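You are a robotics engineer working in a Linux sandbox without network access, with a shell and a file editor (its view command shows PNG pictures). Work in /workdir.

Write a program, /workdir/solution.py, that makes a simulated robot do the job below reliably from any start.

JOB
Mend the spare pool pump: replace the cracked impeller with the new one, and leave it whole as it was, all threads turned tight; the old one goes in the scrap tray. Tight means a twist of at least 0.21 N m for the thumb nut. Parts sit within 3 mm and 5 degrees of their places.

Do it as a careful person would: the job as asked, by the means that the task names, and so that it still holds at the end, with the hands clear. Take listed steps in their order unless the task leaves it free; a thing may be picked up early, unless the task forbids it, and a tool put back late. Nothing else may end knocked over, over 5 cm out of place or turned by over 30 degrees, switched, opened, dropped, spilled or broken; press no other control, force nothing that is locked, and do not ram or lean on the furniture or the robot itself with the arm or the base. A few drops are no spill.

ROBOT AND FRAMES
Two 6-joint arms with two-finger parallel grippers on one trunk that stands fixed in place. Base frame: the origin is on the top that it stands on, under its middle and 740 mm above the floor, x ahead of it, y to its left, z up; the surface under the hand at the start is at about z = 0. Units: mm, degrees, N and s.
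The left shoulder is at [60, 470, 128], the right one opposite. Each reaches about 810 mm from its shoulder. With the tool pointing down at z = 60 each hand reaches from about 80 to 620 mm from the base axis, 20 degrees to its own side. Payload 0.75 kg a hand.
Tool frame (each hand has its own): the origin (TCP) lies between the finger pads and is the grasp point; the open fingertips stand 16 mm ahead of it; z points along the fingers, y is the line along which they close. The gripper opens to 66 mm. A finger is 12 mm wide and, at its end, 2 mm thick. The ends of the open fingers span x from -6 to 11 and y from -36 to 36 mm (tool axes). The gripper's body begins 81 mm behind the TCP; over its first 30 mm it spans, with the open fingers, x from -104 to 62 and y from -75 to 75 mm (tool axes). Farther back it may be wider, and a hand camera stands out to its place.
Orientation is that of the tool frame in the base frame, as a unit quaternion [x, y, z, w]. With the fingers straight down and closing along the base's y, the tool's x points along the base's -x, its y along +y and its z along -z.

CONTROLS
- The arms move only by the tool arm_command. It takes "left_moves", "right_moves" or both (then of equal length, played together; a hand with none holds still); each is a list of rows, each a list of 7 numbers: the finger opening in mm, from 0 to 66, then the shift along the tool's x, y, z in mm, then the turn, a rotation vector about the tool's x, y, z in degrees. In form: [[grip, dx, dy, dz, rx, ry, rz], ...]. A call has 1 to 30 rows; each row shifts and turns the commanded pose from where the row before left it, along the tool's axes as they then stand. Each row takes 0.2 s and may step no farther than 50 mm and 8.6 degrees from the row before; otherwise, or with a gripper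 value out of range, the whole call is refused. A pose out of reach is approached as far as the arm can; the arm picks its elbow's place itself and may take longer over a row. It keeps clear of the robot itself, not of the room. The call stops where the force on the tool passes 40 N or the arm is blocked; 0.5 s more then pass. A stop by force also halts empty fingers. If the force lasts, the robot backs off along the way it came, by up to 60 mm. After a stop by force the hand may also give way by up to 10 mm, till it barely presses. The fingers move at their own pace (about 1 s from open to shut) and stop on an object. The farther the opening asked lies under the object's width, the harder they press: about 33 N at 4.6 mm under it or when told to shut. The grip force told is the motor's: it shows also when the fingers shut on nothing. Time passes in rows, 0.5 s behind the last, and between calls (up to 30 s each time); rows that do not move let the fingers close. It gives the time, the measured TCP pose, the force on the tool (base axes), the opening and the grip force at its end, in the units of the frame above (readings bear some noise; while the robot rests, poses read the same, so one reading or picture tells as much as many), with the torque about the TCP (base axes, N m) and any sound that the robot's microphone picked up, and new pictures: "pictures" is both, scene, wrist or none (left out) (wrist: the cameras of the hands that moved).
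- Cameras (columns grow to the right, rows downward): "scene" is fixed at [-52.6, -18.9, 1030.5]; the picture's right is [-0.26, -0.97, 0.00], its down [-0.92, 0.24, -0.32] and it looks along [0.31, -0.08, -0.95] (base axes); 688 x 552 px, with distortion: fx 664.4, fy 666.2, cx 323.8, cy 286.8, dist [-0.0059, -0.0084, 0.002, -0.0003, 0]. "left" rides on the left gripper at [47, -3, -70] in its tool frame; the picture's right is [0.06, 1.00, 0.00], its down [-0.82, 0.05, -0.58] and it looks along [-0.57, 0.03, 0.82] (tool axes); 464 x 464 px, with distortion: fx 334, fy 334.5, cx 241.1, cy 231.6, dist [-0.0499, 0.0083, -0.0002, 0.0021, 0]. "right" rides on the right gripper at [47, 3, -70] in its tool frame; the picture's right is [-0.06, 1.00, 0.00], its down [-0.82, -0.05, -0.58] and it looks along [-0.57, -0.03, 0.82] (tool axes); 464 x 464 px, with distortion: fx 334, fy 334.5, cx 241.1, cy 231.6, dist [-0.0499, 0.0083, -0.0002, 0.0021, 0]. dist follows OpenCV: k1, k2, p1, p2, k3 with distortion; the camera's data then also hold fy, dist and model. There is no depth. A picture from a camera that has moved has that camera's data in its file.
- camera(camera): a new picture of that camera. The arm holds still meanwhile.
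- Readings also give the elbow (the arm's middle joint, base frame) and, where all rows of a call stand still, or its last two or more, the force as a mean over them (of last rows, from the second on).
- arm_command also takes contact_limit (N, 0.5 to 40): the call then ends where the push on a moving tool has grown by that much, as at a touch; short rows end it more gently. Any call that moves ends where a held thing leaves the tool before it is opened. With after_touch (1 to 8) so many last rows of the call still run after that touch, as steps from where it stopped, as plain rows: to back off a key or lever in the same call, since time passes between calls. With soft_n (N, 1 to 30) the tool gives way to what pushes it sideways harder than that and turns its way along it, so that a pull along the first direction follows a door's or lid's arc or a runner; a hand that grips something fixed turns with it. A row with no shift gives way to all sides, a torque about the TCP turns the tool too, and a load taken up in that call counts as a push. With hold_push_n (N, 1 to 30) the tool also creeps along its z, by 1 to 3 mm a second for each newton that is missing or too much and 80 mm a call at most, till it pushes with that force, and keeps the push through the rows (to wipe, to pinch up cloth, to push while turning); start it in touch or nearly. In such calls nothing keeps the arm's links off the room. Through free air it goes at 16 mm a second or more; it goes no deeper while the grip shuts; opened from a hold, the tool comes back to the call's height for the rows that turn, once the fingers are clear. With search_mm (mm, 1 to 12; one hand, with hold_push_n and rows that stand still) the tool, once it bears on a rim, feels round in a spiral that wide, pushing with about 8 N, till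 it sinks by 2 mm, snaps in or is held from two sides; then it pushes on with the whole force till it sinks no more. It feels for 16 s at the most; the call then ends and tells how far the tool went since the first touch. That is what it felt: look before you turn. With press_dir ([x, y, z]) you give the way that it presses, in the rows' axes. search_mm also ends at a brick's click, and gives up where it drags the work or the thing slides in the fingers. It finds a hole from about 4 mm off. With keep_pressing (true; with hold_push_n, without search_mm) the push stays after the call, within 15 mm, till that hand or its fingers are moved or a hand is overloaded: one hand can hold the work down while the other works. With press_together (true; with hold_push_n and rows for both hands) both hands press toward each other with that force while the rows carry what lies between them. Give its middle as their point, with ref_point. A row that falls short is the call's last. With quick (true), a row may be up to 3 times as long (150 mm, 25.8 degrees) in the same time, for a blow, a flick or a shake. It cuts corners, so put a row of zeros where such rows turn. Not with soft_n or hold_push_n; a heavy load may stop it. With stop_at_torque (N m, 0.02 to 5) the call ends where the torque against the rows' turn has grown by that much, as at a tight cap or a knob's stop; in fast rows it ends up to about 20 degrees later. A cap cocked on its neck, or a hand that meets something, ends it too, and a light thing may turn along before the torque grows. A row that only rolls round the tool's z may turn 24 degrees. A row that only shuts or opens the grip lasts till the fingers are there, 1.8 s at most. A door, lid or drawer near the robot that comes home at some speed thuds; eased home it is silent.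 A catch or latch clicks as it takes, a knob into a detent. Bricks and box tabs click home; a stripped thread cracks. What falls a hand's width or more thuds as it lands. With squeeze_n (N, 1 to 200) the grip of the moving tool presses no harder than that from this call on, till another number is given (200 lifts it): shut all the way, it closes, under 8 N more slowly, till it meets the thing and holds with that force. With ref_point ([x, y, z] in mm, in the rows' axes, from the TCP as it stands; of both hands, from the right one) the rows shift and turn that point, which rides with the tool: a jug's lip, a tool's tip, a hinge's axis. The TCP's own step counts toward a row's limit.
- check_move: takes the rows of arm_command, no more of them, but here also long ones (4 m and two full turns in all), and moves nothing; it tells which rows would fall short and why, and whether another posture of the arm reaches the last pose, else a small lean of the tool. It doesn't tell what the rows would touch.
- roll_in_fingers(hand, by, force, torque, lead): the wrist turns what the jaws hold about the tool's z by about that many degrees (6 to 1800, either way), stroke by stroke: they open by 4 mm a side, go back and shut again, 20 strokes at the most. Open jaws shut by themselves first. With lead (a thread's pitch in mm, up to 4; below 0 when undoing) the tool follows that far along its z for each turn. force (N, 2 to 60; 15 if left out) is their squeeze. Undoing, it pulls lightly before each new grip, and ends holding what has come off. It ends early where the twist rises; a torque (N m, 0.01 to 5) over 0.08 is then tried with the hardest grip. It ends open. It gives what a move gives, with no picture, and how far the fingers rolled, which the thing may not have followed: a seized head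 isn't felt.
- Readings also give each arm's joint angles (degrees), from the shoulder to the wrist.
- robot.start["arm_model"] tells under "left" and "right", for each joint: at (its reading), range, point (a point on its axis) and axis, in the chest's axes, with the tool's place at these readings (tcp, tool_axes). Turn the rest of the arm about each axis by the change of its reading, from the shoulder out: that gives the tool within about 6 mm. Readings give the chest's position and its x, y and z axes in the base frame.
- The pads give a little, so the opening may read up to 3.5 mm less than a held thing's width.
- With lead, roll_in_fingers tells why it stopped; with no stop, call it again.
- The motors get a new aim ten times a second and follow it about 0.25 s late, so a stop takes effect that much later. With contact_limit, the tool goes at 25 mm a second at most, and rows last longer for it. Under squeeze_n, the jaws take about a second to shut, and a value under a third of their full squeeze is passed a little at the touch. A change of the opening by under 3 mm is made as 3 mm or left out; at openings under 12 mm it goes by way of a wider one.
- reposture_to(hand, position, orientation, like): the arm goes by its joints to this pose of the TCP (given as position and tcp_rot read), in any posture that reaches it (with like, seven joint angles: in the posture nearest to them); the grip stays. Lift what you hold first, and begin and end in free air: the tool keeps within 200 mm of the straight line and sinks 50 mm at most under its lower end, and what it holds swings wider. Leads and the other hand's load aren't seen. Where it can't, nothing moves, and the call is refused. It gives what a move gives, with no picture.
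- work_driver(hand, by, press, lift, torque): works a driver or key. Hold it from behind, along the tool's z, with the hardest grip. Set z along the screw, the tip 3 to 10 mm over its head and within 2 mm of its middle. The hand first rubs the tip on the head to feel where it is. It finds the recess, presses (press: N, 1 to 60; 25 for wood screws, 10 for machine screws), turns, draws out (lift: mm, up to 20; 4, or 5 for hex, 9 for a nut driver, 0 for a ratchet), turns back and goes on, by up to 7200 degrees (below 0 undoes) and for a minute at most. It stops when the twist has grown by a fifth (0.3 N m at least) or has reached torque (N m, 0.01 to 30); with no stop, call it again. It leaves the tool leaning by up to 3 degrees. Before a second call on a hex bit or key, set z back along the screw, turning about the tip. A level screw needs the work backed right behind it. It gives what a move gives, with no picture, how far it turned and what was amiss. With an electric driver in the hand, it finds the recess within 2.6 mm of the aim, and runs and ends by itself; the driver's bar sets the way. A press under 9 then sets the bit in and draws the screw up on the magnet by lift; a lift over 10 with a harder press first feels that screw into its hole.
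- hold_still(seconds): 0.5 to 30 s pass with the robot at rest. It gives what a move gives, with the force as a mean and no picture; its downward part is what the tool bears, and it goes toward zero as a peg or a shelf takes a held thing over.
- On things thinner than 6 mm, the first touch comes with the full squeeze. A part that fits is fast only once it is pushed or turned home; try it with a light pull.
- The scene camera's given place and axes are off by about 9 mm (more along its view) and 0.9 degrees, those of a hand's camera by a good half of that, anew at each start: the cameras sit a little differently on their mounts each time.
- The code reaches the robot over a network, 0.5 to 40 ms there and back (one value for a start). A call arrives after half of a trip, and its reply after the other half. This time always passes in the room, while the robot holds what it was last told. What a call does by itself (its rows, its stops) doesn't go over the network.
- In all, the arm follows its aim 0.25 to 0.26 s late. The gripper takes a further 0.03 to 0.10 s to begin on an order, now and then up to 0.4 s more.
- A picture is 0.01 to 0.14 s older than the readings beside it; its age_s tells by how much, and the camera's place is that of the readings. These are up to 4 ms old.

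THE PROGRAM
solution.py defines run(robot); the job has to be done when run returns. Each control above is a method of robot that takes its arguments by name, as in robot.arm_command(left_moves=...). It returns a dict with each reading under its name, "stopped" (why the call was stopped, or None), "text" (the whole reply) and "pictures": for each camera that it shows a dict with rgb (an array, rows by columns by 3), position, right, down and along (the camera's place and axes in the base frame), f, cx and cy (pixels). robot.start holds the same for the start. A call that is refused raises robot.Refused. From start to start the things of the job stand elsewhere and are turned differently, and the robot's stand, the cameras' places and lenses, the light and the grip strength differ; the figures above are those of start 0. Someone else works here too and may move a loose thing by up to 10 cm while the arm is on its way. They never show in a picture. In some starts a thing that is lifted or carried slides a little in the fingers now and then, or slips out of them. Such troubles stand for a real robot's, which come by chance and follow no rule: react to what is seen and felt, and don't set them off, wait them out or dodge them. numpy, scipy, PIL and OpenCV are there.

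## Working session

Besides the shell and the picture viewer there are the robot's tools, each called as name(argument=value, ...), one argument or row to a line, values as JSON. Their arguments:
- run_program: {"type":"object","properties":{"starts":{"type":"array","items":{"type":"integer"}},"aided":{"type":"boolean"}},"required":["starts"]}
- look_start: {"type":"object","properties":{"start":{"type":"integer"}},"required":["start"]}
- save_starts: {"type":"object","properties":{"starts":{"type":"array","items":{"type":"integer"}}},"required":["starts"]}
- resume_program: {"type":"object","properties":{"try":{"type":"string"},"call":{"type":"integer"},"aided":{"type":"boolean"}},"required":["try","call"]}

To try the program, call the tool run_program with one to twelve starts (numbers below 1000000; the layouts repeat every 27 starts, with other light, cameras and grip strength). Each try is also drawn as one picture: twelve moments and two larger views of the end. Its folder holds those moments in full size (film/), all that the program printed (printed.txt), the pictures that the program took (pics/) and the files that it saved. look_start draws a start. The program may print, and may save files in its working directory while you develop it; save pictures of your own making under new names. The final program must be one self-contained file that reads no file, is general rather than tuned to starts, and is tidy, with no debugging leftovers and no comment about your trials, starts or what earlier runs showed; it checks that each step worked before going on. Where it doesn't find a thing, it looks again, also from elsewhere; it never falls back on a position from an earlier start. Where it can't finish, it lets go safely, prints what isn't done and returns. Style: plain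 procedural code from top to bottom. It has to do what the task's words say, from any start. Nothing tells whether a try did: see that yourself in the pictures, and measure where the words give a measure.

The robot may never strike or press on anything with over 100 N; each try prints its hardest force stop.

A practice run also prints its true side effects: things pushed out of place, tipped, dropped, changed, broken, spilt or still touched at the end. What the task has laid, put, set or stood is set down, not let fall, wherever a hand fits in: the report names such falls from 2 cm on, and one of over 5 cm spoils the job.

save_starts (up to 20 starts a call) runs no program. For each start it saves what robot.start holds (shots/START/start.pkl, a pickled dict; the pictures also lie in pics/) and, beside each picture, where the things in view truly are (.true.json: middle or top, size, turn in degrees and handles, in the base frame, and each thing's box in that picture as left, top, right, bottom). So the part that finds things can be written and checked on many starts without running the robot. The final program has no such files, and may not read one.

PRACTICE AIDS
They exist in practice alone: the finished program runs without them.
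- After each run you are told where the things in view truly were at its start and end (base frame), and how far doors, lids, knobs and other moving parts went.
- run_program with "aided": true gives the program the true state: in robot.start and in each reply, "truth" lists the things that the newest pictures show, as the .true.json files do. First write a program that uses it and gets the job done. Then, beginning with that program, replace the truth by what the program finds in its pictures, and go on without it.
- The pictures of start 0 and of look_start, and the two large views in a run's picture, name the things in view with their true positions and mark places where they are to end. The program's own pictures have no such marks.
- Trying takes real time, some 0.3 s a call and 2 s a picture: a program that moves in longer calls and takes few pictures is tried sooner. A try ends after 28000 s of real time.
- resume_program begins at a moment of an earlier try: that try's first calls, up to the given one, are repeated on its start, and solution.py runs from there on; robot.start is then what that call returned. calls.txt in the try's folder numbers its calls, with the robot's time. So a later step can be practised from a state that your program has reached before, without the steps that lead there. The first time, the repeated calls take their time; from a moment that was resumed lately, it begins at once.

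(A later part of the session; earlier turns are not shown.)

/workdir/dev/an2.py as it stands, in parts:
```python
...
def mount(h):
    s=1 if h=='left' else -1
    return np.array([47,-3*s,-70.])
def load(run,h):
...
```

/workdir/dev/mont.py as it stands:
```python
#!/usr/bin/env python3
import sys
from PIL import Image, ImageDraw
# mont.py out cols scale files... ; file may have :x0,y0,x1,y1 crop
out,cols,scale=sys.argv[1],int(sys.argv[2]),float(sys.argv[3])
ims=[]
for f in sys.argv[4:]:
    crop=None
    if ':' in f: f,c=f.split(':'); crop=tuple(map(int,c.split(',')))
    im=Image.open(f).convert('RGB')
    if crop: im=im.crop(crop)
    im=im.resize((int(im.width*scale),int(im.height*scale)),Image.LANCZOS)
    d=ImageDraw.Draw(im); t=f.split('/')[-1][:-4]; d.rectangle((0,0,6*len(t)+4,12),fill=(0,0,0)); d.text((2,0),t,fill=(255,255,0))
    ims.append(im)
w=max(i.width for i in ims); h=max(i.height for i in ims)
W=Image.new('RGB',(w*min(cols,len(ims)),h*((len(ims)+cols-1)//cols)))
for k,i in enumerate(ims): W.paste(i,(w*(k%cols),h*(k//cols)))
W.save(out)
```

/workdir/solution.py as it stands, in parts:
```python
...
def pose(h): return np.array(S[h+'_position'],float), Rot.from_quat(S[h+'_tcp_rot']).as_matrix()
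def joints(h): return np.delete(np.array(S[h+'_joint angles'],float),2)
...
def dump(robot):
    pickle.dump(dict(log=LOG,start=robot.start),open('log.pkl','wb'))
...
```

```bash
cd /workdir; cat > dev/p1_core.py <<'EOF'
"""Replaces the cracked impeller of the pool pump."""
import cv2
import numpy as np
from scipy.ndimage import gaussian_filter, map_coordinates
from scipy.optimize import least_squares
from scipy.spatial.transform import Rotation

# The arms: links in mm, joints in degrees (the third of the seven read joints is rigid and left out).
SIDE = {"left": 1, "right": -1}
SHOULDER = {h: np.array([60.0, 470.0 * s, 128.0]) for h, s in SIDE.items()}
SENSE = {"left": np.array([-1, 1, 1, -1, 1, -1.0]), "right": np.ones(6)}
UPPER_ARM, FOREARM, HAND, ELBOW_BEND = 305.8, 300.0, 199.65, 11.25
JOINT_LOW = np.array([-170, -100, 30, -100, 5, -171.0])
JOINT_HIGH = np.array([170, 66, 170, 100, 122, 171.0])
FRICTION = np.array([0.25, 0.58, 0.38, 0.1, 0.15, 0.27])
DOWN = np.diag([-1.0, 1.0, -1.0])
UP = np.array([0.0, 0.0, 1.0])
FINGERTIP = 15.7

ARM = {}
NOW = {}
JOB = {}


class Trouble(Exception):
    """A step can't be finished."""


# ---------------------------------------------------------------- kinematics

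def rot_y(angle):
    c, s = np.cos(np.radians(angle)), np.sin(np.radians(angle))
    return np.array([[c, 0, s], [0, 1, 0], [-s, 0, c]])


def rot_z(angle):
    c, s = np.cos(np.radians(angle)), np.sin(np.radians(angle))
    return np.array([[c, -s, 0], [s, c, 0], [0, 0, 1]])


def to_vector(rot):
    return Rotation.from_matrix(rot).as_rotvec(degrees=True)


def to_matrix(vector):
    return Rotation.from_rotvec(vector, degrees=True).as_matrix()


def length(vector):
    return float(np.linalg.norm(vector))


def bearing(vector):
    return float(np.degrees(np.arctan2(vector[1], vector[0])))


def wrap(angle, period=360):
    return (angle + period / 2) % period - period / 2


def at_height(point, z):
    return np.array([point[0], point[1], z], float)


def forward(hand, q):
    a = q * SENSE[hand]
    plane = rot_z(a[0])
    fore = plane @ rot_y(a[1] + a[2])
    rot = fore @ rot_z(a[3]) @ rot_y(a[4]) @ rot_z(a[5])
    upper = (plane @ rot_y(a[1] + ELBOW_BEND))[:, 2]
    return SHOULDER[hand] + UPPER_ARM * upper + FOREARM * fore[:, 2] + HAND * rot[:, 2], rot


def inverse(hand, point, rot):
    """The elbow-up joints for a pose; a pose too far away gives the stretched arm."""
    w = point - HAND * rot[:, 2] - SHOULDER[hand]
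    c = np.clip((w @ w - UPPER_ARM ** 2 - FOREARM ** 2) / (2 * UPPER_ARM * FOREARM), -1, 1)
    bend = np.arccos(c)
    lean = np.arctan2(np.hypot(w[0], w[1]), w[2]) - np.arctan2(FOREARM * np.sin(bend), UPPER_ARM + FOREARM * c)
    arm = [bearing(w), np.degrees(lean) - ELBOW_BEND, np.degrees(bend) + ELBOW_BEND]
    m = (rot_z(arm[0]) @ rot_y(arm[1] + arm[2])).T @ rot
    wrist = [np.arctan2(m[1, 2], m[0, 2]), np.arccos(np.clip(m[2, 2], -1, 1)), np.arctan2(m[2, 1], -m[2, 0])]
    return np.r_[arm, np.degrees(wrist)] * SENSE[hand]


def joints_for(hand, point, rot):
    """The joint readings at which the hand truly has this pose."""
    return inverse(hand, point - ARM[hand]["shift"], rot) - ARM[hand]["offset"]


def within_range(q, margin=0.0):
    return bool(np.all(q >= JOINT_LOW + margin) and np.all(q <= JOINT_HIGH - margin / 3))


def reaches(hand, point, rot, margin=0.0):
    return within_range(joints_for(hand, point, rot), margin)


def read_pose(hand):
    return np.array(NOW[hand + "_position"], float), Rotation.from_quat(NOW[hand + "_tcp_rot"]).as_matrix()


def read_joints(hand):
    coarse = np.delete(np.array(NOW[hand + "_joint angles"], float), 2)
    fine = inverse(hand, *read_pose(hand))
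    return fine if np.abs(fine - coarse).max() < 2 else coarse


def true_pose(hand):
    point, rot = forward(hand, read_joints(hand) + ARM[hand]["offset"])
    return point + ARM[hand]["shift"], rot


def facing(hand, point, tilt=0.0, turn=0.0):
    """Fingers down and leaning away from the shoulder by tilt, the whole then turned about the vertical."""
    return rot_z(bearing(point - SHOULDER[hand]) + turn) @ rot_y(-tilt) @ DOWN


def sag(q):
    """How far each joint's aim has to lead it to bear the arm's weight."""
    tool = 0.08 * np.sin(np.radians(q[1] + q[2] + q[4]))
    fore = 0.45 * np.sin(np.radians(q[1] + q[2])) + tool
    upper = 0.75 * np.sin(np.radians(q[1] + ELBOW_BEND)) + fore
    return np.array([0, -1.37 * upper, -1.05 * fore, 0, -3 * tool - 0.1, 0])


# ---------------------------------------------------------------- motion

def call(robot, control, **arguments):
    reply = getattr(robot, control)(**arguments)
    NOW.update({key: value for key, value in reply.items() if key != "pictures"})
    trace(control, arguments, reply)  # DEV
    return reply


def adopt_pose(hand, slack=None):
    """Takes up where a control that moves by itself, or a stop, has left the arm."""
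    arm, q = ARM[hand], read_joints(hand)
    arm["q"] = q
    if slack is None:
        arm["lean"] = np.zeros(6)
        arm["aim"] = forward(hand, q + sag(q) + arm["bias"])
    else:
        arm["aim"] = read_pose(hand)


def play(robot, hand, path, grips=None, rest=0, **options):
    """Takes the joints through path, a row for each, with the aims led by sag and friction."""
    arm = ARM[hand]
    rows, states = [], []
    (point, rot), last, lean = arm["aim"], arm["q"], arm["lean"]
    for i, q in enumerate(path):
        lean = np.clip(lean + (q - last) / 0.04, -1, 1)
        aim = forward(hand, q + sag(q) + arm["friction"] * lean + arm["bias"])
        turn = to_vector(rot.T @ aim[1])
        parts = int(max(length(aim[0] - point) / 49, length(turn) / 8.5)) + 1
        shift = (aim[0] - point) / parts
        grip = arm["grip"] if grips is None else grips[i]
        for _ in range(parts):
            rows.append([float(v) for v in (grip, *(rot.T @ shift), *(turn / parts))])
            point, rot = point + shift, rot @ to_matrix(turn / parts)
            states.append(((point, rot), q, lean))
        last = q
    arm["grip"] = rows[-1][0]
    rows += [[arm["grip"], 0, 0, 0, 0, 0, 0]] * rest
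    states += states[-1:] * rest
    pictures = options.pop("pictures", None)
    calls = (len(rows) + 29) // 30
    for part in np.array_split(np.arange(len(rows)), calls):
        if pictures and part[-1] == len(rows) - 1:
            options["pictures"] = pictures
        reply = call(robot, "arm_command", **{hand + "_moves": [rows[i] for i in part]}, **options)
        if reply["stopped"]:
            adopt_pose(hand, slack=True)
            break
        arm["aim"], arm["q"], arm["lean"] = states[part[-1]]
    return reply


def joint_path(hand, start, goal, step=40.0):
    """Joint settings from start to goal that ease in and out, none farther apart than a row allows."""
    for count in range(1, 200):
        shares = np.linspace(0, 1, count + 1)
        path = [start + (goal - start) * s for s in 0.6 * shares + 0.4 * (3 * shares ** 2 - 2 * shares ** 3)]
        poses = [forward(hand, q) for q in path]
        if all(length(b[0] - a[0]) <= step and length(to_vector(a[1].T @ b[1])) <= 7.5
               for a, b in zip(poses, poses[1:])):
            break
    return path[1:]


def planned_pose(hand):
    point, rot = forward(hand, ARM[hand]["q"] + ARM[hand]["offset"])
    return point + ARM[hand]["shift"], rot


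def straight_path(hand, start, goal, step):
    turn = to_vector(start[1].T @ goal[1])
    count = int(max(length(goal[0] - start[0]) / step, length(turn) / 7)) + 1
    return [joints_for(hand, start[0] + (goal[0] - start[0]) * s, start[1] @ to_matrix(turn * s))
            for s in np.linspace(0, 1, count + 1)[1:]]


def glide(robot, hand, point, rot, step=15.0, **options):
    """Moves the hand in a straight line."""
    path = straight_path(hand, planned_pose(hand), (point, rot), step)
    if not all(within_range(q, -4) for q in path):
        raise Trouble("a place is out of the %s arm's reach" % hand)
    return play(robot, hand, path, **options)


def swing(robot, hand, point, rot, **options):
    """Moves the hand through free air by its joints."""
    goal = joints_for(hand, point, rot)
    if not within_range(goal, -4):
        raise Trouble("a place is out of the %s arm's reach" % hand)
    return play(robot, hand, joint_path(hand, ARM[hand]["q"], goal), **options)


def settle(robot, hand, point, rot, within=0.6, tries=6):
    """In free air, corrects the aim until the hand has the pose; gives the distance that is left."""
    arm, goal = ARM[hand], joints_for(hand, point, rot)
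    for attempt in range(tries + 1):
        q = read_joints(hand)
        arm["bias"] = np.clip(arm["bias"] + (arm["q"] - q) * (1.0 if attempt == 0 else 0.8), -4, 4)
        arm["q"] = q
        now, now_rot = true_pose(hand)
        miss = max(length((now - point) * [1, 1, 0.5]), length(to_vector(now_rot.T @ rot)) * 0.7)
        note("settle", attempt, now - point, to_vector(now_rot @ rot.T), arm["bias"])  # DEV
        if miss < within or attempt == tries:
            return miss
        play(robot, hand, [np.where(np.abs(goal - q) > 0.04, goal, q)], rest=1)


def set_grip(robot, hand, opening, **options):
    ARM[hand]["grip"] = float(opening)
    return call(robot, "arm_command", **{hand + "_moves": [[float(opening), 0, 0, 0, 0, 0, 0]]}, **options)


def opening(hand):
    return NOW[hand + "_grip_width"]


def start_arms(robot):
    NOW.update(robot.start)
    for hand in SIDE:
        ARM[hand] = {"offset": np.zeros(6), "shift": np.zeros(3), "mount": np.zeros(6), "bias": np.zeros(6),
                     "friction": FRICTION.copy(), "grip": 66.0}
        adopt_pose(hand)

EOF
cat > dev/p0_dev.py <<'EOF'

# DEV-BEGIN
import pickle, time, os
np.set_printoptions(precision=2, suppress=True, linewidth=220)
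DEV = {"n": 0, "log": None, "t0": time.time(), "views": []}
def note(*a):
    if DEV["log"] is None: DEV["log"] = open("notes.txt", "w")
    print("[%d %.0fs]" % (DEV["n"], NOW.get("time", 0)), *[("%.2f" % v if isinstance(v, (float, np.floating)) else v) for v in a], file=DEV["log"], flush=True)
def trace(control, arguments, reply):
    DEV["n"] += 1
    if reply.get("stopped"): note("STOPPED", control, reply["stopped"])
    extra = [l for l in reply.get("text", "").split("\n") if not l.startswith(("time:", "left_", "right_", "chest", "left joints", "right joints", "taken"))]
    if extra and not reply.get("stopped"): note("TEXT", control, " | ".join(extra)[:400])
def checkpoint(name):
    note("CHECKPOINT", name)
    pickle.dump((ARM, NOW, JOB, DEV["n"]), open("state_%s.pkl" % name, "wb"))
def restore(run, name):
    a, n, j, k = pickle.load(open("/workdir/runs/%s/state_%s.pkl" % (run, name), "rb"))
    ARM.update(a); NOW.update(n); JOB.update(j); DEV["n"] = k
def keep(view, tag):
    os.makedirs("views", exist_ok=True)
    name = "%04d_%s" % (DEV["n"], tag)
    pickle.dump((dict(view, truth=NOW.get("truth")), ARM, JOB), open("views/%s.pkl" % name, "wb"))
def truth(name, near=None):
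    t = [t for t in NOW.get("truth") or [] if t["name"] == name]
    if near is not None: t = sorted(t, key=lambda t: length(np.array(t["centre"][:2]) - near[:2]))
    return (t[0]["centre"], t[0]["yaw"], t[0]["tilt"]) if t else None
# DEV-END

EOF
cat > dev/p2_calib.py <<'EOF'

# ---------------------------------------------------------------- cameras

def make_view(picture, hand=None):
    """A picture with its camera's data; that of a hand also with the arm's readings and corrections."""
    u, _, vt = np.linalg.svd(np.array([picture["right"], picture["down"], picture["along"]], float).T)
    view = {"rgb": np.asarray(picture["rgb"]), "at": np.array(picture["position"], float), "rot": u @ vt,
            "lens": np.array([[picture["f"], 0, picture["cx"]], [0, picture.get("fy", picture["f"]), picture["cy"]],
                              [0, 0, 1]], float),
            "dist": np.array(picture.get("dist", np.zeros(5)), float), "hand": hand}
    if hand:
        view["q"], view["opening"] = read_joints(hand), opening(hand)
        point, rot = forward(hand, view["q"])
        view["read_at"], view["read_rot"] = rot.T @ (view["at"] - point), rot.T @ view["rot"]
        view = corrected(view, ARM[hand]["offset"], ARM[hand]["shift"], ARM[hand]["mount"])
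    return view


def corrected(view, offset, shift, mount):
    point, rot = forward(view["hand"], view["q"] + offset)
    return dict(view, tcp=point + shift, tool=rot, at=point + shift + rot @ (view["read_at"] + mount[:3]),
                rot=rot @ to_matrix(mount[3:]) @ view["read_rot"])


def look(robot, hand, tag=""):
    """A picture from a hand at rest."""
    view = make_view(set_grip(robot, hand, ARM[hand]["grip"], pictures="wrist")["pictures"][hand], hand)
    keep(view, tag)  # DEV
    return view


def project(view, points):
    local = (np.asarray(points, float) - view["at"]) @ view["rot"]
    depth = np.maximum(local[..., 2], 1e-3)
    x, y = np.clip(local[..., 0] / depth, -2, 2), np.clip(local[..., 1] / depth, -2, 2)
    k1, k2, p1, p2, k3 = view["dist"]
    r2 = x * x + y * y
    radial = 1 + r2 * (k1 + r2 * (k2 + r2 * k3))
    bent = np.stack([x * radial + 2 * p1 * x * y + p2 * (r2 + 2 * x * x),
                     y * radial + p1 * (r2 + 2 * y * y) + 2 * p2 * x * y], -1)
    return bent * np.diag(view["lens"])[:2] + view["lens"][:2, 2]


def rays(view, pixels):
    flat = cv2.undistortPoints(np.array(pixels, float).reshape(-1, 1, 2), view["lens"], view["dist"])[:, 0]
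    return np.c_[flat, np.ones(len(flat))] @ view["rot"].T


def on_level(view, pixels, z):
    """Where the pixels' rays meet the level z."""
    ray = rays(view, pixels)
    return view["at"] + ray * ((z - view["at"][2]) / np.minimum(ray[:, 2:], -1e-3))


def sample(image, pixels):
    return map_coordinates(image, [pixels[..., 1], pixels[..., 0]], order=1, mode="nearest")


def inside(view, pixels, border=2):
    rows, columns = view["rgb"].shape[:2]
    return np.all((pixels >= border) & (pixels <= [columns - 1 - border, rows - 1 - border]), -1)


def brightness(view):
    return view["rgb"].astype(np.float32).mean(2)


def redness(view):
    rgb = cv2.GaussianBlur(view["rgb"].astype(np.float32), (0, 0), 0.7)
    return (rgb[..., 0] - np.maximum(rgb[..., 1], rgb[..., 2])) / (rgb[..., 0] + 25)


def nut_holes(view):
    """The pixels at the middle of the holes in the red nuts' tops."""
    red = gaussian_filter(view["rgb"][..., 0].astype(np.float32) - view["rgb"][..., 1:].max(2), 0.6)
    outlines, tree = cv2.findContours(((redness(view) > 0.36) & (red > 30)).astype(np.uint8),
                                      cv2.RETR_CCOMP, cv2.CHAIN_APPROX_NONE)
    found = []
    for outline, links in zip(outlines, tree[0] if outlines else []):
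        if links[3] < 0 or not 10 < cv2.contourArea(outline) < 0.15 * cv2.contourArea(outlines[links[3]]):
            continue
        hole = cv2.drawContours(np.zeros(red.shape, np.uint8), [outline], -1, 1, -1)
        hole = cv2.dilate(hole, np.ones((7, 7), np.uint8))
        around = red[cv2.dilate(hole, np.ones((3, 3), np.uint8)) > hole]
        top = np.median(around)
        if np.percentile(around, 5) < 0.7 * top:
            continue
        weight = np.clip((0.85 * top - red) / (0.35 * top), 0, 1) * hole
        rows, columns = np.nonzero(weight)
        found.append(np.average(np.c_[columns, rows], axis=0, weights=weight[rows, columns]))
    return np.array(found).reshape(-1, 2)


# ---------------------------------------------------------------- calibration

STUD_SPACING, NUT_TOP = 45.6, 211.0


def studs(centre, yaw, z):
    corners = STUD_SPACING * np.array([[-1, 1, 0], [1, 1, 0], [1, -1, 0], [-1, -1, 0]])
    return at_height(centre, z) + corners @ rot_z(yaw).T


def finger_corner(side, width):
    return np.array([-1.52, side * (width / 2 - 0.1), FINGERTIP])


def finger_corners(views):
    """The pixels of the open fingertips' far corners, from the outline that all views have in common."""
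    view = views[0]
    grey = gaussian_filter(np.log(np.max([brightness(v) for v in views], axis=0) + 15), 0.7)
    slope = np.gradient(grey)
    found = []
    for side in (-1, 1):
        corner = finger_corner(side, view["opening"])
        tip, inner = corner + [10, 0, 0], corner + [-3.5, 0.8 * side, -25]
        pixels = project(view, view["tcp"] + np.array([corner, tip, inner]) @ view["tool"].T)
        edges = []
        for end in pixels[1:]:
            along = (end - pixels[0]) / length(end - pixels[0])
            outward = np.array([along[1], -along[0]]) * np.sign(-side * along[1])
            edges.append((pixels[0] + np.linspace(0.15, 0.8, 16)[:, None] * (end - pixels[0]), outward))
        shifts = np.stack(np.meshgrid(np.arange(-60, 61), np.arange(-60, 61)), -1).reshape(-1, 2)
        scores = []
        for points, outward in edges:
            rise = gaussian_filter(slope[1] * outward[0] + slope[0] * outward[1], 1.5)
            scores.append(np.sqrt(np.maximum(sample(rise, points + shifts[:, None]), 0)).mean(1))
        shift = shifts[np.argmax(scores[0] * scores[1])]
        lines = []
        for points, outward in edges:
            steps = np.arange(-7, 7.01, 0.25)
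            profile = sample(np.exp(grey), (points + shift)[:, None] + steps[:, None] * outward)
            low, high = profile[:, :4].mean(1, keepdims=True), profile[:, -4:].mean(1, keepdims=True)
            share = np.clip(((profile - low) / np.maximum(high - low, 1) - 0.25) / 0.5, 0, 1)
            crossing = points + shift + (7.125 - 0.25 * share.sum(1))[:, None] * outward
            dx, dy, x, y = cv2.fitLine(crossing.astype(np.float32), cv2.DIST_L1, 0, 1e-3, 1e-3).ravel()
            lines.append(np.cross([x, y, 1], [x + dx, y + dy, 1.0]))
        meeting = np.cross(*lines)
        found.append(meeting[:2] / meeting[2])
    return np.array(found)


def viewing_pose(hand, target, tilt, turn, distance, above=0.25):
    """A pose from which the target shows in the upper half of the picture, clear of the fingers."""
    rot = facing(hand, target, tilt) @ rot_z(turn)
    sight = rot @ (np.array([-0.57, 0, 0.82]) + above * np.array([0.82, 0, 0.58]))
    return target - distance * sight / length(sight) - rot @ [47, 0, -70], rot


def fit_arm(hand, views, corners, pump_known):
    """Fits the joints' offsets, the camera's mount and the pump's place to the nuts and fingertips seen."""
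    arm = ARM[hand]
    spread = np.r_[1, 0.4, 0.5, 3, 1.5, 3, [6] * 3, [6] * 3, [0.5] * 3, [1e-3 if pump_known else 200] * 3]

    def model(x):
        nuts = studs(JOB["pump"] + [x[15], x[16], 0], JOB["yaw"] + x[17], NUT_TOP)
        return [corrected(view, x[:6], x[6:9], x[9:15]) for view in views], nuts

    def misses(x, pairs):
        seen, nuts = model(x)
        out = [(project(view, nuts[which]) - pixels).ravel() for view, (which, pixels) in zip(seen, pairs)]
        if corners is not None:
            tips = np.array([finger_corner(side, views[0]["opening"]) for side in (-1, 1)])
            out.append((project(seen[0], seen[0]["tcp"] + tips @ seen[0]["tool"].T) - corners).ravel())
        return np.concatenate(out + [0.3 * x / spread])

    x = np.r_[arm["offset"], arm["shift"], arm["mount"], 0, 0, 0]
    for gate, scale in ((32, 8), (12, 1), (3, 0.4)):
        seen, nuts = model(x)
        pairs = []
        for view in seen:
            gaps = np.linalg.norm(on_level(view, view["holes"], NUT_TOP)[:, None] - nuts, axis=2) \
                if len(view["holes"]) else np.zeros((0, 4))
            near = gaps.min(1) < gate
            pairs.append((gaps.argmin(1)[near], view["holes"][near]))
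        x = least_squares(misses, x, args=(pairs,), loss="soft_l1", f_scale=scale, x_scale=np.minimum(spread, 5)).x
    count = sum(len(which) for which, _ in pairs)
    rest = misses(x, pairs)[:-len(x)]
    note("fit", hand, count, "off", x[:6], "shift", x[6:9], "mount", x[9:15], "pump", x[15:], "med", np.median(np.abs(rest)), "max", np.abs(rest).max(), "tips", rest[-4:])  # DEV
    arm["offset"], arm["shift"], arm["mount"] = x[:6], x[6:9], x[9:15]
    JOB["pump"], JOB["yaw"] = JOB["pump"] + [x[15], x[16], 0], JOB["yaw"] + x[17]
    return count, float(np.median(np.abs(rest))) if count else 99.0


def calibrate(robot, hand, pump_known):
    """Looks at the four nuts from several sides and learns where this hand and its camera truly are."""
    views = []
    for tilt, turn, distance in ((10, 0, 200), (22, 55, 175), (5, 100, 175), (0, 30, 165), (28, 0, 165),
                                 (0, -30, 165), (5, -100, 175), (22, -55, 175), (12, 0, 155)):
        for extra in np.arange(0, 50, 2.5):
            point, rot = viewing_pose(hand, at_height(JOB["pump"], NUT_TOP), tilt + extra, turn, distance)
            point[2] = max(point[2], 268)
            if reaches(hand, point, rot, 2):
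                swing(robot, hand, point, rot)
                views.append(look(robot, hand, "calib"))
                views[-1]["holes"] = nut_holes(views[-1])
                break
        if len(views) == 1:
            fit_arm(hand, views, None, pump_known)
    count, rest = fit_arm(hand, views, finger_corners(views), pump_known)
    if count < 14 or rest > 0.8:
        raise Trouble("the %s hand's camera can't make out the nuts" % hand)

EOF
cat > dev/build.sh <<'EOF'
#!/bin/bash
# build.sh tail.py : development build
cd /workdir/dev; cat p1_core.py p0_dev.py $(ls p[2-8]_*.py) > lib.py; cat lib.py $1 > ../solution.py; python3 -m py_compile ../solution.py; rm -rf ../__pycache__
EOF
chmod +x dev/build.sh
cat > dev/t1.py <<'EOF'
def run(robot):
    start_arms(robot)
    c=np.mean([t['centre'] for t in robot.start['truth'] if t['name']=='thumb nut'],0)
    JOB['pump']=at_height(c,0)+[6,-5,0]; JOB['yaw']=3.
    h='left'
    calibrate(robot,h,False)
    note('pump',JOB['pump'],JOB['yaw'],c)
    checkpoint('calib')
    rng=np.random.default_rng(0)
    for i in range(10):
        p=at_height(JOB['pump'],260)+rng.uniform(-45,45,3)*[1,1,.2]; R=facing(h,p,rng.uniform(5,25),rng.uniform(-40,40))
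        if not reaches(h,p,R): continue
        swing(robot,h,p+[0,0,20],R); glide(robot,h,p,R,rest=1); settle(robot,h,p,R,within=0.4)
        glide(robot,h,p-[0,0,12],R,step=4,rest=1); note('   after descent',true_pose(h)[0]-p+[0,0,12])
        glide(robot,h,p+[0,0,20],R)
EOF
dev/build.sh t1.py
```

```text
(no output)
```

run_program(
  starts=[0,2],
  aided=true,
)

```text
start 0: the program crashed; ended at 3 s after 2 calls; force stops 0; side effects: none; picture: runs/007_start0/film.png
truly, at the start (base frame, mm): new impeller middle [168.0, -18.0, 16.0], turned -116.0 degrees; pump diffuser middle [277.0, 106.0, 161.0], turned -90.0 degrees; pump housing middle [264.0, 106.0, 181.0], turned -90.0 degrees; thumb nut middle [232.0, 152.0, 202.0], turned -90.0 degrees; thumb nut middle [323.0, 152.0, 202.0], turned -90.0 degrees; thumb nut middle [232.0, 61.0, 202.0], turned -90.0 degrees; thumb nut middle [323.0, 61.0, 202.0], turned -90.0 degrees; cracked impeller middle [277.0, 106.0, 158.0], turned -90.0 degrees; spare scrap top [257.0, -244.0, 4.0], turned -90.0 degrees; scrap tray middle [257.0, -244.0, 15.0], turned -90.0 degrees; leaflet middle [478.0, -194.0, 133.0], turned -95.0 degrees
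truly, at the end (base frame, mm): new impeller middle [168.0, -18.0, 16.0], turned -116.0 degrees; pump diffuser middle [277.0, 106.0, 161.0], turned -90.0 degrees; pump housing middle [264.0, 106.0, 181.0], turned -90.0 degrees; thumb nut middle [232.0, 152.0, 202.0], turned -90.0 degrees; thumb nut middle [323.0, 152.0, 202.0], turned -90.0 degrees; thumb nut middle [232.0, 61.0, 202.0], turned -90.0 degrees; thumb nut middle [323.0, 61.0, 202.0], turned -90.0 degrees; cracked impeller middle [277.0, 106.0, 158.0], turned -90.0 degrees; spare scrap top [257.0, -244.0, 4.0], turned -90.0 degrees; scrap tray middle [257.0, -244.0, 15.0], turned -90.0 degrees; leaflet middle [478.0, -194.0, 133.0], turned -95.0 degrees
  return _methods._mean(a, axis=axis, dtype=dtype,
  ret = ret.dtype.type(ret / rcount)
Traceback (most recent call last):
  File "solution.py", line 488, in run
    calibrate(robot,h,False)
    ~~~~~~~~~^^^^^^^^^^^^^^^
  File "solution.py", line 478, in calibrate
    fit_arm(hand, views, None, pump_known)
    ~~~~~~~^^^^^^^^^^^^^^^^^^^^^^^^^^^^^^^
  File "solution.py", line 458, in fit_arm
    note("fit", hand, count, "off", x[:6], "shift", x[6:9], "mount", x[9:15], "pump", x[15:], "med", np.median(np.abs(rest)), "max", np.abs(rest).max(), "tips", rest[-4:])  # DEV
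                                                                                                                                     ~~~~~~~~~~~~~~~~^^
ValueError: zero-size array to reduction operation maximum which has no identity

start 2: the program crashed; ended at 28 s after 18 calls; force stops 0; side effects: none; picture: runs/007_start2/film.png
truly, at the start (base frame, mm): new impeller middle [264.0, -77.0, 16.0], turned -75.0 degrees; pump housing middle [370.0, 71.0, 181.0], turned -90.0 degrees; thumb nut middle [338.0, 116.0, 202.0], turned -90.0 degrees; thumb nut middle [429.0, 116.0, 202.0], turned -90.0 degrees; thumb nut middle [338.0, 25.0, 202.0], turned -90.0 degrees; thumb nut middle [429.0, 25.0, 202.0], turned -90.0 degrees; spare scrap top [363.0, -279.0, 4.0], turned -90.0 degrees; scrap tray middle [363.0, -279.0, 15.0], turned -90.0 degrees; leaflet middle [609.0, -193.0, 133.0], turned -83.0 degrees
truly, at the end (base frame, mm): new impeller middle [264.0, -77.0, 16.0], turned -75.0 degrees; pump diffuser middle [383.0, 71.0, 161.0], turned -90.0 degrees; pump housing middle [370.0, 71.0, 181.0], turned -90.0 degrees; thumb nut middle [338.0, 116.0, 202.0], turned -90.0 degrees; thumb nut middle [429.0, 116.0, 202.0], turned -90.0 degrees; thumb nut middle [338.0, 25.0, 202.0], turned -90.0 degrees; thumb nut middle [429.0, 25.0, 202.0], turned -90.0 degrees; spare scrap top [363.0, -279.0, 4.0], turned -90.0 degrees; scrap tray middle [363.0, -279.0, 15.0], turned -90.0 degrees; leaflet middle [609.0, -193.0, 133.0], turned -83.0 degrees
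Traceback (most recent call last):
  File "solution.py", line 488, in run
    calibrate(robot,h,False)
    ~~~~~~~~~^^^^^^^^^^^^^^^
  File "solution.py", line 481, in calibrate
    raise Trouble("the %s hand's camera can't make out the nuts" % hand)
<run_path>.Trouble: the left hand's camera can't make out the nuts
```

```bash
cd /workdir; cat runs/007_start2/notes.txt; dev/mont.py pics/m.png 5 0.7 $(ls runs/007_start0/pics/*left.png | tail -1) $(ls runs/007_start2/pics/*left.png | tail -9)
```

```text
[2 3s] fit left 1 off [0. 0. 0. 0. 0. 0.] shift [-0.  0. -0.] mount [ 0. -0.  0.  0.  0. -0.] pump [ 3.03 -1.14 -3.31] med 0.00 max 0.00 tips [-0. -0.]
[18 28s] fit left 11 off [-0.   -0.25  0.56  0.97 -0.01  1.31] shift [ 0.01 -0.   -0.95] mount [ 7.7  -1.06 -4.38  0.16 -0.18 -0.24] pump [-12.57   5.68  -1.32] med 0.08 max 0.42 tips [-0.07 -0.02  0.08 -0.05]
```

View /workdir/pics/m.png

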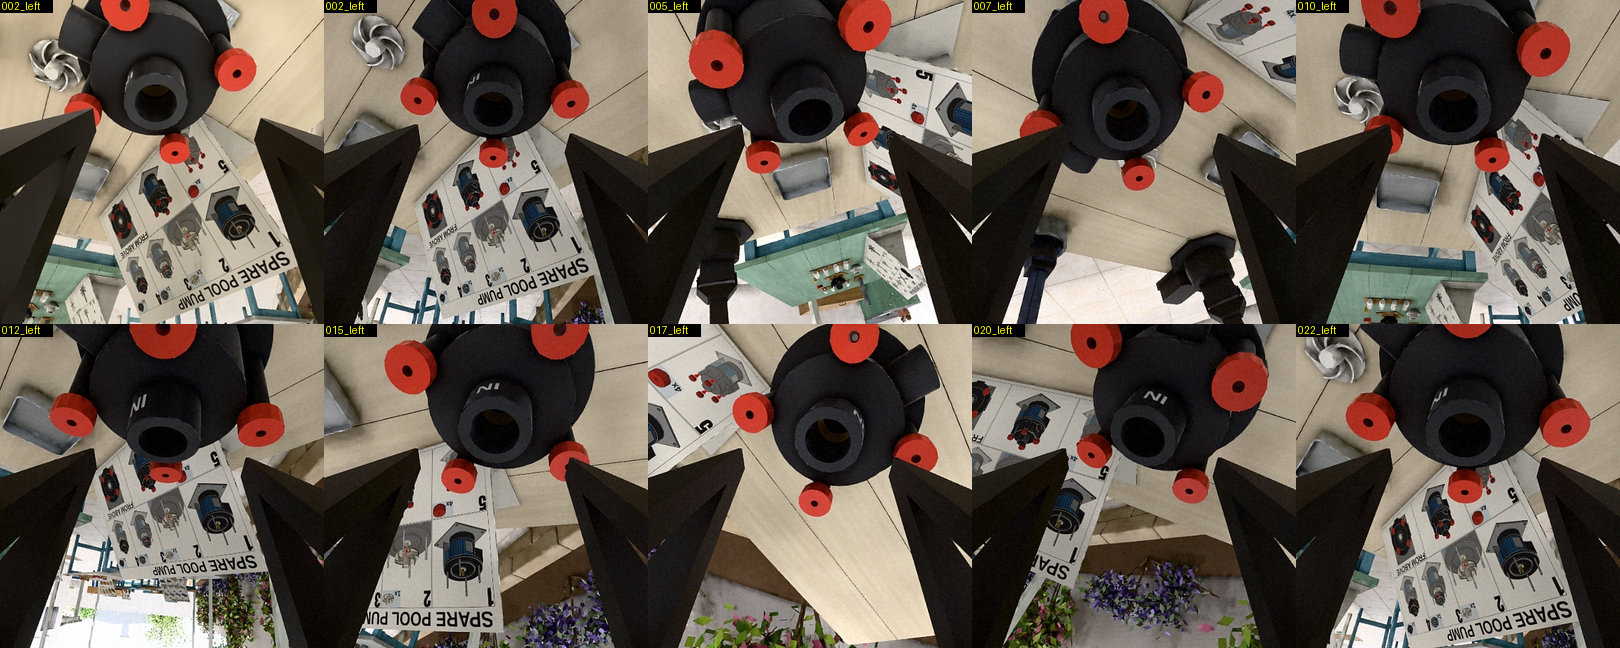

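```bash
cd /workdir; python3 - <<'EOF'
import re
s=open('dev/p2_calib.py').read()
a=s.index('def nut_holes'); b=s.index('# ---------------------------------------------------------------- calibration')
s=s[:a]+'''def nut_holes(view):
    """The pixels at the middle of the holes in the red nuts' tops."""
    red = gaussian_filter(view["rgb"][..., 0].astype(np.float32) - view["rgb"][..., 1:].max(2), 0.6)
    filled = cv2.morphologyEx(red, cv2.MORPH_CLOSE, cv2.getStructuringElement(cv2.MORPH_ELLIPSE, (31, 31)))
    count, labels, stats, _ = cv2.connectedComponentsWithStats(((red < 0.6 * filled) & (filled > 45)).astype(np.uint8))
    is_red, found = redness(view) > 0.33, []
    for label in range(1, count):
        left, top, width, height, area = stats[label]
        if not 12 < area < 700 or max(width, height) > 32:
            continue
        hole = cv2.dilate((labels == label).astype(np.uint8), np.ones((5, 5), np.uint8))
        ring = cv2.dilate(hole, np.ones((5, 5), np.uint8)) > hole
        level = np.median(red[ring])
        if is_red[ring].mean() < 0.97 or np.percentile(red[ring], 4) < 0.75 * level or \\
                not inside(view, np.array([[left, top], [left + width, top + height]]), 3).all():
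            continue
        weight = np.clip((0.85 * level - red) / (0.3 * level), 0, 1) * hole
        rows, columns = np.nonzero(weight)
        found.append(np.average(np.c_[columns, rows], axis=0, weights=weight[rows, columns]))
    return np.array(found).reshape(-1, 2)


'''+s[b:]
s=s.replace("above=0.25","above=0.14")
s=s.replace("""((10, 0, 200), (22, 55, 175), (5, 100, 175), (0, 30, 165), (28, 0, 165),
                                 (0, -30, 165), (5, -100, 175), (22, -55, 175), (12, 0, 155))""","""((10, 0, 215), (22, 55, 190), (5, 100, 190), (0, 35, 175), (28, 0, 180),
                                 (0, -35, 175), (5, -100, 190), (22, -55, 190), (12, 0, 175))""")
s=s.replace('np.median(np.abs(rest)), "max", np.abs(rest).max(),','np.median(np.abs(rest)), "max", np.abs(rest).max(initial=0),')
open('dev/p2_calib.py','w').write(s)
EOF
dev/build.sh t1.py; python3 - <<'EOF'
import sys,glob; sys.path.insert(0,'/workdir/dev')
from lib import *
print([len(nut_holes(pickle.load(open(f,'rb'))[0])) for f in sorted(glob.glob('/workdir/runs/007_start*/views/*'))])
for s in (0,6,9,12):
    D=pickle.load(open(f'/workdir/runs/006_start{s}/log.pkl','rb'))
    print([len(nut_holes(l['r']['pictures'][l['h']])) for l in D['log']])
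EOF
```

```text
[2, 4, 4, 3, 2, 3, 2, 3, 4, 3]
[0, 0, 0, 0, 3, 3, 1, 4, 4, 4, 3, 4, 4, 2, 4, 4, 4, 2, 3, 3, 4, 4, 4, 3]
[0, 0, 0, 0, 3, 2, 1, 4, 3, 4, 4, 4, 3, 4, 2, 3, 3, 4, 4, 3, 4, 2, 2, 2, 4, 2, 0, 3, 4, 3, 3, 4, 3, 4, 3, 3, 4, 3, 2, 3, 4, 4, 4, 4, 4, 3, 4, 4]
[0, 0, 0, 0, 3, 2, 3, 4, 4, 3, 4, 4, 3, 2, 3, 3, 4, 3, 2, 3, 4, 2, 4, 3, 0, 0, 0, 0, 4, 3, 2, 2, 3, 3, 4, 3, 3, 3, 2, 3, 4, 4, 3, 3, 2, 4, 4, 3]
[0, 0, 0, 0, 2, 2, 3, 4, 4, 4, 3, 4, 2, 4, 2, 3, 3, 3, 4, 3, 2, 3, 4, 3]
```

run_program(
  starts=[0,2],
  aided=true,
)

```text
start 0: the program ran to its end; ended at 123 s after 107 calls; force stops 0; side effects: none; picture: runs/008_start0/film.png
truly, at the start (base frame, mm): new impeller middle [168.0, -18.0, 16.0], turned -116.0 degrees; pump diffuser middle [277.0, 106.0, 161.0], turned -90.0 degrees; pump housing middle [264.0, 106.0, 181.0], turned -90.0 degrees; thumb nut middle [232.0, 152.0, 202.0], turned -90.0 degrees; thumb nut middle [323.0, 152.0, 202.0], turned -90.0 degrees; thumb nut middle [232.0, 61.0, 202.0], turned -90.0 degrees; thumb nut middle [323.0, 61.0, 202.0], turned -90.0 degrees; cracked impeller middle [277.0, 106.0, 158.0], turned -90.0 degrees; spare scrap top [257.0, -244.0, 4.0], turned -90.0 degrees; scrap tray middle [257.0, -244.0, 15.0], turned -90.0 degrees; leaflet middle [478.0, -194.0, 133.0], turned -95.0 degrees
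truly, at the end (base frame, mm): new impeller middle [168.0, -18.0, 16.0], turned -116.0 degrees; pump diffuser middle [277.0, 106.0, 161.0], turned -90.0 degrees; pump housing middle [264.0, 106.0, 181.0], turned -90.0 degrees; thumb nut middle [232.0, 152.0, 202.0], turned -90.0 degrees; thumb nut middle [323.0, 152.0, 202.0], turned -90.0 degrees; thumb nut middle [232.0, 61.0, 202.0], turned -90.0 degrees; thumb nut middle [323.0, 61.0, 202.0], turned -90.0 degrees; cracked impeller middle [277.0, 106.0, 158.0], turned -90.0 degrees; spare scrap top [257.0, -244.0, 4.0], turned -90.0 degrees; leaflet middle [478.0, -194.0, 133.0], turned -95.0 degrees; scrap tray middle [257.0, -244.0, 15.0], turned -90.0 degrees

start 2: the program crashed; ended at 87 s after 71 calls; force stops 0; side effects: none; picture: runs/008_start2/film.png
truly, at the start (base frame, mm): new impeller middle [264.0, -77.0, 16.0], turned -75.0 degrees; pump housing middle [370.0, 71.0, 181.0], turned -90.0 degrees; thumb nut middle [338.0, 116.0, 202.0], turned -90.0 degrees; thumb nut middle [429.0, 116.0, 202.0], turned -90.0 degrees; thumb nut middle [338.0, 25.0, 202.0], turned -90.0 degrees; thumb nut middle [429.0, 25.0, 202.0], turned -90.0 degrees; spare scrap top [363.0, -279.0, 4.0], turned -90.0 degrees; scrap tray middle [363.0, -279.0, 15.0], turned -90.0 degrees; leaflet middle [609.0, -193.0, 133.0], turned -83.0 degrees
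truly, at the end (base frame, mm): new impeller middle [264.0, -77.0, 16.0], turned -75.0 degrees; pump diffuser middle [383.0, 71.0, 161.0], turned -90.0 degrees; pump housing middle [370.0, 71.0, 181.0], turned -90.0 degrees; thumb nut middle [338.0, 116.0, 202.0], turned -90.0 degrees; thumb nut middle [429.0, 116.0, 202.0], turned -90.0 degrees; thumb nut middle [338.0, 25.0, 202.0], turned -90.0 degrees; thumb nut middle [429.0, 25.0, 202.0], turned -90.0 degrees; spare scrap top [363.0, -279.0, 4.0], turned -90.0 degrees; scrap tray middle [363.0, -279.0, 15.0], turned -90.0 degrees; leaflet middle [609.0, -193.0, 133.0], turned -83.0 degrees
Traceback (most recent call last):
  File "solution.py", line 496, in run
    swing(robot,h,p+[0,0,20],R); glide(robot,h,p,R,rest=1); settle(robot,h,p,R,within=0.4)
    ~~~~~^^^^^^^^^^^^^^^^^^^^^^
  File "solution.py", line 216, in swing
    raise Trouble("a place is out of the %s arm's reach" % hand)
<run_path>.Trouble: a place is out of the left arm's reach
```

```bash
cd /workdir; for r in runs/008*; do grep -v settle $r/notes.txt | head -4; grep -E "settle|after" $r/notes.txt | cut -c1-110 | head -32; done
```

```text
[2 3s] fit left 3 off [ 0.    0.06  0.1  -3.68  0.7  -0.62] shift [-0.   -0.02 -0.65] mount [ 0.09 -0.05  0.64 -0.08  0.08  0.02] pump [ 3.63 17.74  2.02] med 0.02 max 0.04 tips [-0.01  0.04  0.03 -0.03]
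[18 28s] fit left 30 off [-0.    0.16  0.3  -3.34  0.43 -4.34] shift [0.01 0.01 0.94] mount [-2.47 -2.86  0.7   0.32 -0.08 -0.08] pump [-6.01 -7.09 -3.75] med 0.16 max 0.48 tips [ 0.02  0.06 -0.38 -0.08]
[18 28s] pump [281.12 112.16   0.  ] 1.27 [277.5 106.5 202. ]
[18 28s] CHECKPOINT calib
[20 32s] settle 0 [ 0.45  0.7  -1.92] [ 0.14 -0.01 -0.17] [ 0.07  0.07 -0.46  0.06  0.3   0.24]
[21 32s] settle 1 [0.06 0.77 1.38] [-0.01 -0.09 -0.03] [ 0.09  0.18 -0.42  0.11  0.19  0.3 ]
[22 33s] settle 2 [ 0.07 -1.23  0.61] [-0.35 -0.01 -0.06] [ 0.07  0.16 -0.3  -0.02  0.34  0.32]
[23 34s] settle 3 [-0.04  0.28 -1.49] [0.51 0.24 0.45] [ 0.05 -0.1  -0.11  0.05 -0.04 -0.06]
[24 35s] settle 4 [ 0.17 -0.22 -0.35] [-0.12 -0.07 -0.17] [ 0.08 -0.05 -0.24  0.04  0.16  0.07]
[25 37s]    after descent [-0.66 -0.44 -0.19]
[28 40s] settle 0 [ 0.56 -0.16  0.48] [0.02 0.21 0.09] [ 0.21 -0.25  0.16 -0.14 -0.16  0.15]
[29 41s] settle 1 [ 0.27 -0.38  0.6 ] [-0.01  0.1   0.2 ] [ 0.23 -0.39  0.44 -0.18 -0.36  0.03]
[30 42s] settle 2 [-0.03  0.43 -0.  ] [0.01 0.1  0.08] [ 0.26 -0.36  0.42 -0.24 -0.42  0.02]
[31 43s] settle 3 [-0.32  0.29  0.57] [-0.   -0.5  -0.38] [ 0.11 -0.14  0.13  0.06 -0.12  0.18]
[32 44s] settle 4 [-0.43  0.14 -1.71] [0.28 0.42 0.12] [ 0.15 -0.32  0.17 -0.09 -0.36  0.15]
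[33 45s] settle 5 [ 0.47 -0.48  0.87] [-0.36 -0.09  0.03] [ 0.21 -0.25  0.19 -0.19 -0.16  0.13]
[34 46s] settle 6 [ 0.76 -0.07 -0.3 ] [ 0.01 -0.02 -0.03] [ 0.27 -0.32  0.22 -0.19 -0.12  0.24]
[35 47s]    after descent [ 0.03 -1.12 -0.33]
[38 51s] settle 0 [-1.17 -1.64 -0.38] [0.15 0.07 0.06] [ 0.03 -0.67  0.71 -0.14 -0.43 -0.05]
[39 52s] settle 1 [0.49 0.3  0.52] [0.16 0.08 0.07] [ 0.08 -0.85  1.07 -0.13 -0.77 -0.04]
[40 52s] settle 2 [ 0.02  0.93 -0.58] [-0.18 -0.3  -0.09] [ 0.07 -0.41  0.27 -0.02 -0.16  0.04]
[41 53s] settle 3 [-0.18  1.01  0.62] [-0.18 -0.3  -0.08] [ 0.06  0.   -0.29  0.11  0.25  0.1 ]
[42 54s] settle 4 [-0.48  0.09  0.89] [-0.07  0.03 -0.17] [ 0.07  0.06 -0.24  0.04  0.18  0.21]
[43 55s] settle 5 [-0.3  -0.41 -2.  ] [0.37 0.37 0.2 ] [ 0.07 -0.26 -0.03 -0.05 -0.13  0.03]
[44 56s] settle 6 [ 1.31 -0.99 -0.36] [-0.09 -0.33  0.16] [ 0.05 -0.38  0.09  0.16  0.07 -0.07]
[45 58s]    after descent [-0.67  0.22  0.28]
[48 61s] settle 0 [-0.75  0.71  1.07] [-0.12  0.13 -0.4 ] [ 0.15 -0.19  0.07 -0.11 -0.08  0.41]
[49 62s] settle 1 [ 0.83  0.43 -1.75] [ 0.15 -0.    0.17] [ 0.23 -0.25 -0.11 -0.04  0.07  0.36]
[50 63s] settle 2 [-0.74  0.39 -1.04] [ 0.15 -0.02  0.08] [ 0.12 -0.19 -0.32  0.07  0.13  0.2 ]
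[51 64s] settle 3 [-0.42 -0.52  0.16] [ 0.14 -0.03  0.03] [-0.01 -0.28 -0.18  0.18 -0.    0.04]
[52 65s] settle 4 [ 0.43 -0.28  0.28] [-0.14  0.16  0.  ] [ 0.11 -0.34 -0.08 -0.02 -0.02  0.16]
[53 66s] settle 5 [-0.33 -0.12  1.02] [-0.15 -0.11 -0.07] [ 0.07 -0.24 -0.05 -0.01  0.02  0.17]
[54 67s] settle 6 [-0.05 -0.1  -0.28] [-0.16 -0.1   0.01] [ 0.05 -0.15 -0.25 -0.01  0.22  0.14]
[55 68s]    after descent [ 0.14 -0.23  0.43]
[58 71s] settle 0 [-0.52  0.56  1.03] [0.22 0.07 0.2 ] [-0.03 -0.19  0.04  0.09 -0.27 -0.12]
[59 72s] settle 1 [-0.07  0.07 -0.13] [-0.32 -0.05 -0.02] [ 0.    0.03 -0.26  0.02  0.09 -0.09]
[2 3s] fit left 3 off [-0.   -0.01 -0.    1.55  0.17  0.29] shift [0.01 0.   0.68] mount [-0.11 -0.01 -0.67  0.04  0.02 -0.01] pump [-6.38 -4.65 -5.89] med 0.02 max 0.03 tips [ 0.02 -0.02 -0.03  0.  ]
[18 28s] fit left 29 off [ 0.   -0.09  0.57  1.24 -0.15  2.07] shift [ 0.   -0.01  0.99] mount [ 7.45 -0.27 -4.16  0.36 -0.07 -0.12] pump [-3.75  7.49  1.95] med 0.15 max 0.55 tips [-0.42 -0.03 -0.08 -0.15]
[18 28s] pump [379.37  68.34   0.  ] -0.94 [383.5  70.5 202. ]
[18 28s] CHECKPOINT calib
[20 31s] settle 0 [-0.45 -1.65 -3.34] [ 0.33  0.36 -0.08] [-0.13 -0.56  0.38 -0.06 -0.3  -0.02]
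[21 32s] settle 1 [-0.77  0.15 -0.37] [-0.2  -0.14 -0.12] [-0.16 -0.09 -0.53 -0.09  0.33 -0.06]
[22 33s] settle 2 [-0.54  1.04  1.13] [ 0.02 -0.18 -0.1 ] [-0.18  0.25 -0.95  0.01  0.5   0.01]
[23 34s] settle 3 [-0.24  0.23  1.14] [-0.09 -0.16 -0.12] [-0.18  0.43 -1.1   0.05  0.62  0.09]
[24 35s] settle 4 [-0.12 -0.38 -0.23] [0.14 0.28 0.36] [-0.18  0.02 -0.38  0.02  0.04 -0.14]
[25 36s] settle 5 [ 0.24 -1.46 -2.24] [-0.14  0.19 -0.24] [-0.14 -0.11 -0.5  -0.19  0.3  -0.04]
[26 37s] settle 6 [0.09 1.71 2.24] [ 0.24 -0.09  0.14] [-0.13 -0.11 -0.14  0.01 -0.16  0.02]
[27 39s]    after descent [-0.39 -0.93 -1.09]
[30 43s] settle 0 [-0.05 -0.75 -0.86] [-0.26  0.04  0.12] [-0.12 -0.06 -0.42 -0.16  0.24 -0.11]
[31 44s] settle 1 [-0.54  0.74  0.45] [0.02 0.28 0.  ] [-0.05 -0.02 -0.38 -0.34  0.02 -0.07]
[32 45s] settle 2 [1.16 0.03 0.73] [-0.11 -0.18  0.04] [ 0.02 -0.05 -0.25 -0.3   0.08 -0.02]
[33 46s] settle 3 [ 0.25  0.96 -2.29] [ 0.36 -0.05  0.06] [ 0.01  0.   -0.61 -0.08  0.22 -0.03]
[34 47s] settle 4 [0.37 0.63 1.52] [ 0.04 -0.12  0.19] [ 0.04  0.   -0.42  0.04  0.04 -0.14]
[35 48s] settle 5 [ 0.36 -1.46  1.43] [-0.25 -0.24 -0.22] [-0.04 -0.1  -0.12  0.04  0.09 -0.01]
[36 49s] settle 6 [-0.95 -0.25 -0.35] [0.02 0.29 0.06] [-0.06 -0.14 -0.09 -0.11 -0.05 -0.12]
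[37 50s]    after descent [-0.21 -0.16 -0.98]
[40 54s] settle 0 [-0.06 -0.57 -1.59] [ 0.02  0.06 -0.1 ] [-0.07 -0.21 -0.28 -0.18  0.16 -0.05]
[41 54s] settle 1 [-0.05  1.1   0.7 ] [ 0.32 -0.06  0.09] [-0.09 -0.23 -0.12  0.01 -0.19 -0.09]
[42 55s] settle 2 [ 0.75 -0.58 -0.01] [-0.17 -0.34 -0.07] [-0.09 -0.15 -0.27  0.16  0.17 -0.04]
[43 56s] settle 3 [-1.15 -0.39  0.93] [-0.18  0.16 -0.14] [-0.09 -0.09 -0.24 -0.04  0.13  0.  ]
[44 57s] settle 4 [-0.46  0.02 -1.47] [ 0.38  0.29 -0.05] [-0.08 -0.31 -0.04 -0.09 -0.22  0.04]
[45 58s] settle 5 [ 0.25 -1.18 -1.39] [-0.03 -0.04 -0.09] [-0.1  -0.45 -0.06 -0.09 -0.04  0.07]
[46 59s] settle 6 [-0.25  1.11  1.59] [-0.04 -0.26  0.18] [-0.15 -0.18 -0.24  0.12  0.03 -0.13]
[47 61s]    after descent [-0.4  -0.36  0.18]
[50 64s] settle 0 [ 0.71 -0.52  0.42] [-0.23  0.1   0.24] [-0.05 -0.31  0.   -0.05  0.01 -0.3 ]
[51 65s] settle 1 [-0.1   0.6  -0.38] [-0.07  0.01 -0.24] [ 0.03 -0.17 -0.25 -0.17  0.2  -0.04]
[52 66s] settle 2 [ 0.51  1.29 -0.  ] [ 0.09 -0.17 -0.1 ] [ 0.11 -0.02 -0.47 -0.07  0.31  0.13]
[53 67s] settle 3 [ 0.31 -0.41  0.11] [0.29 0.16 0.18] [ 0.06 -0.32  0.01  0.03 -0.15 -0.02]
[54 68s] settle 4 [-0.19 -0.    0.61] [-0.28 -0.14  0.  ] [ 0.07 -0.14 -0.2  -0.02  0.12 -0.05]
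[55 70s]    after descent [-0.75  0.01  0.79]
[58 73s] settle 0 [-0.17 -0.37 -1.1 ] [ 0.05 -0.01 -0.09] [ 0.02 -0.16 -0.37  0.01  0.27  0.  ]
[59 74s] settle 1 [-0.56  0.71  1.1 ] [ 0.09  0.1  -0.01] [ 0.03 -0.09 -0.24 -0.04  0.    0.02]
```

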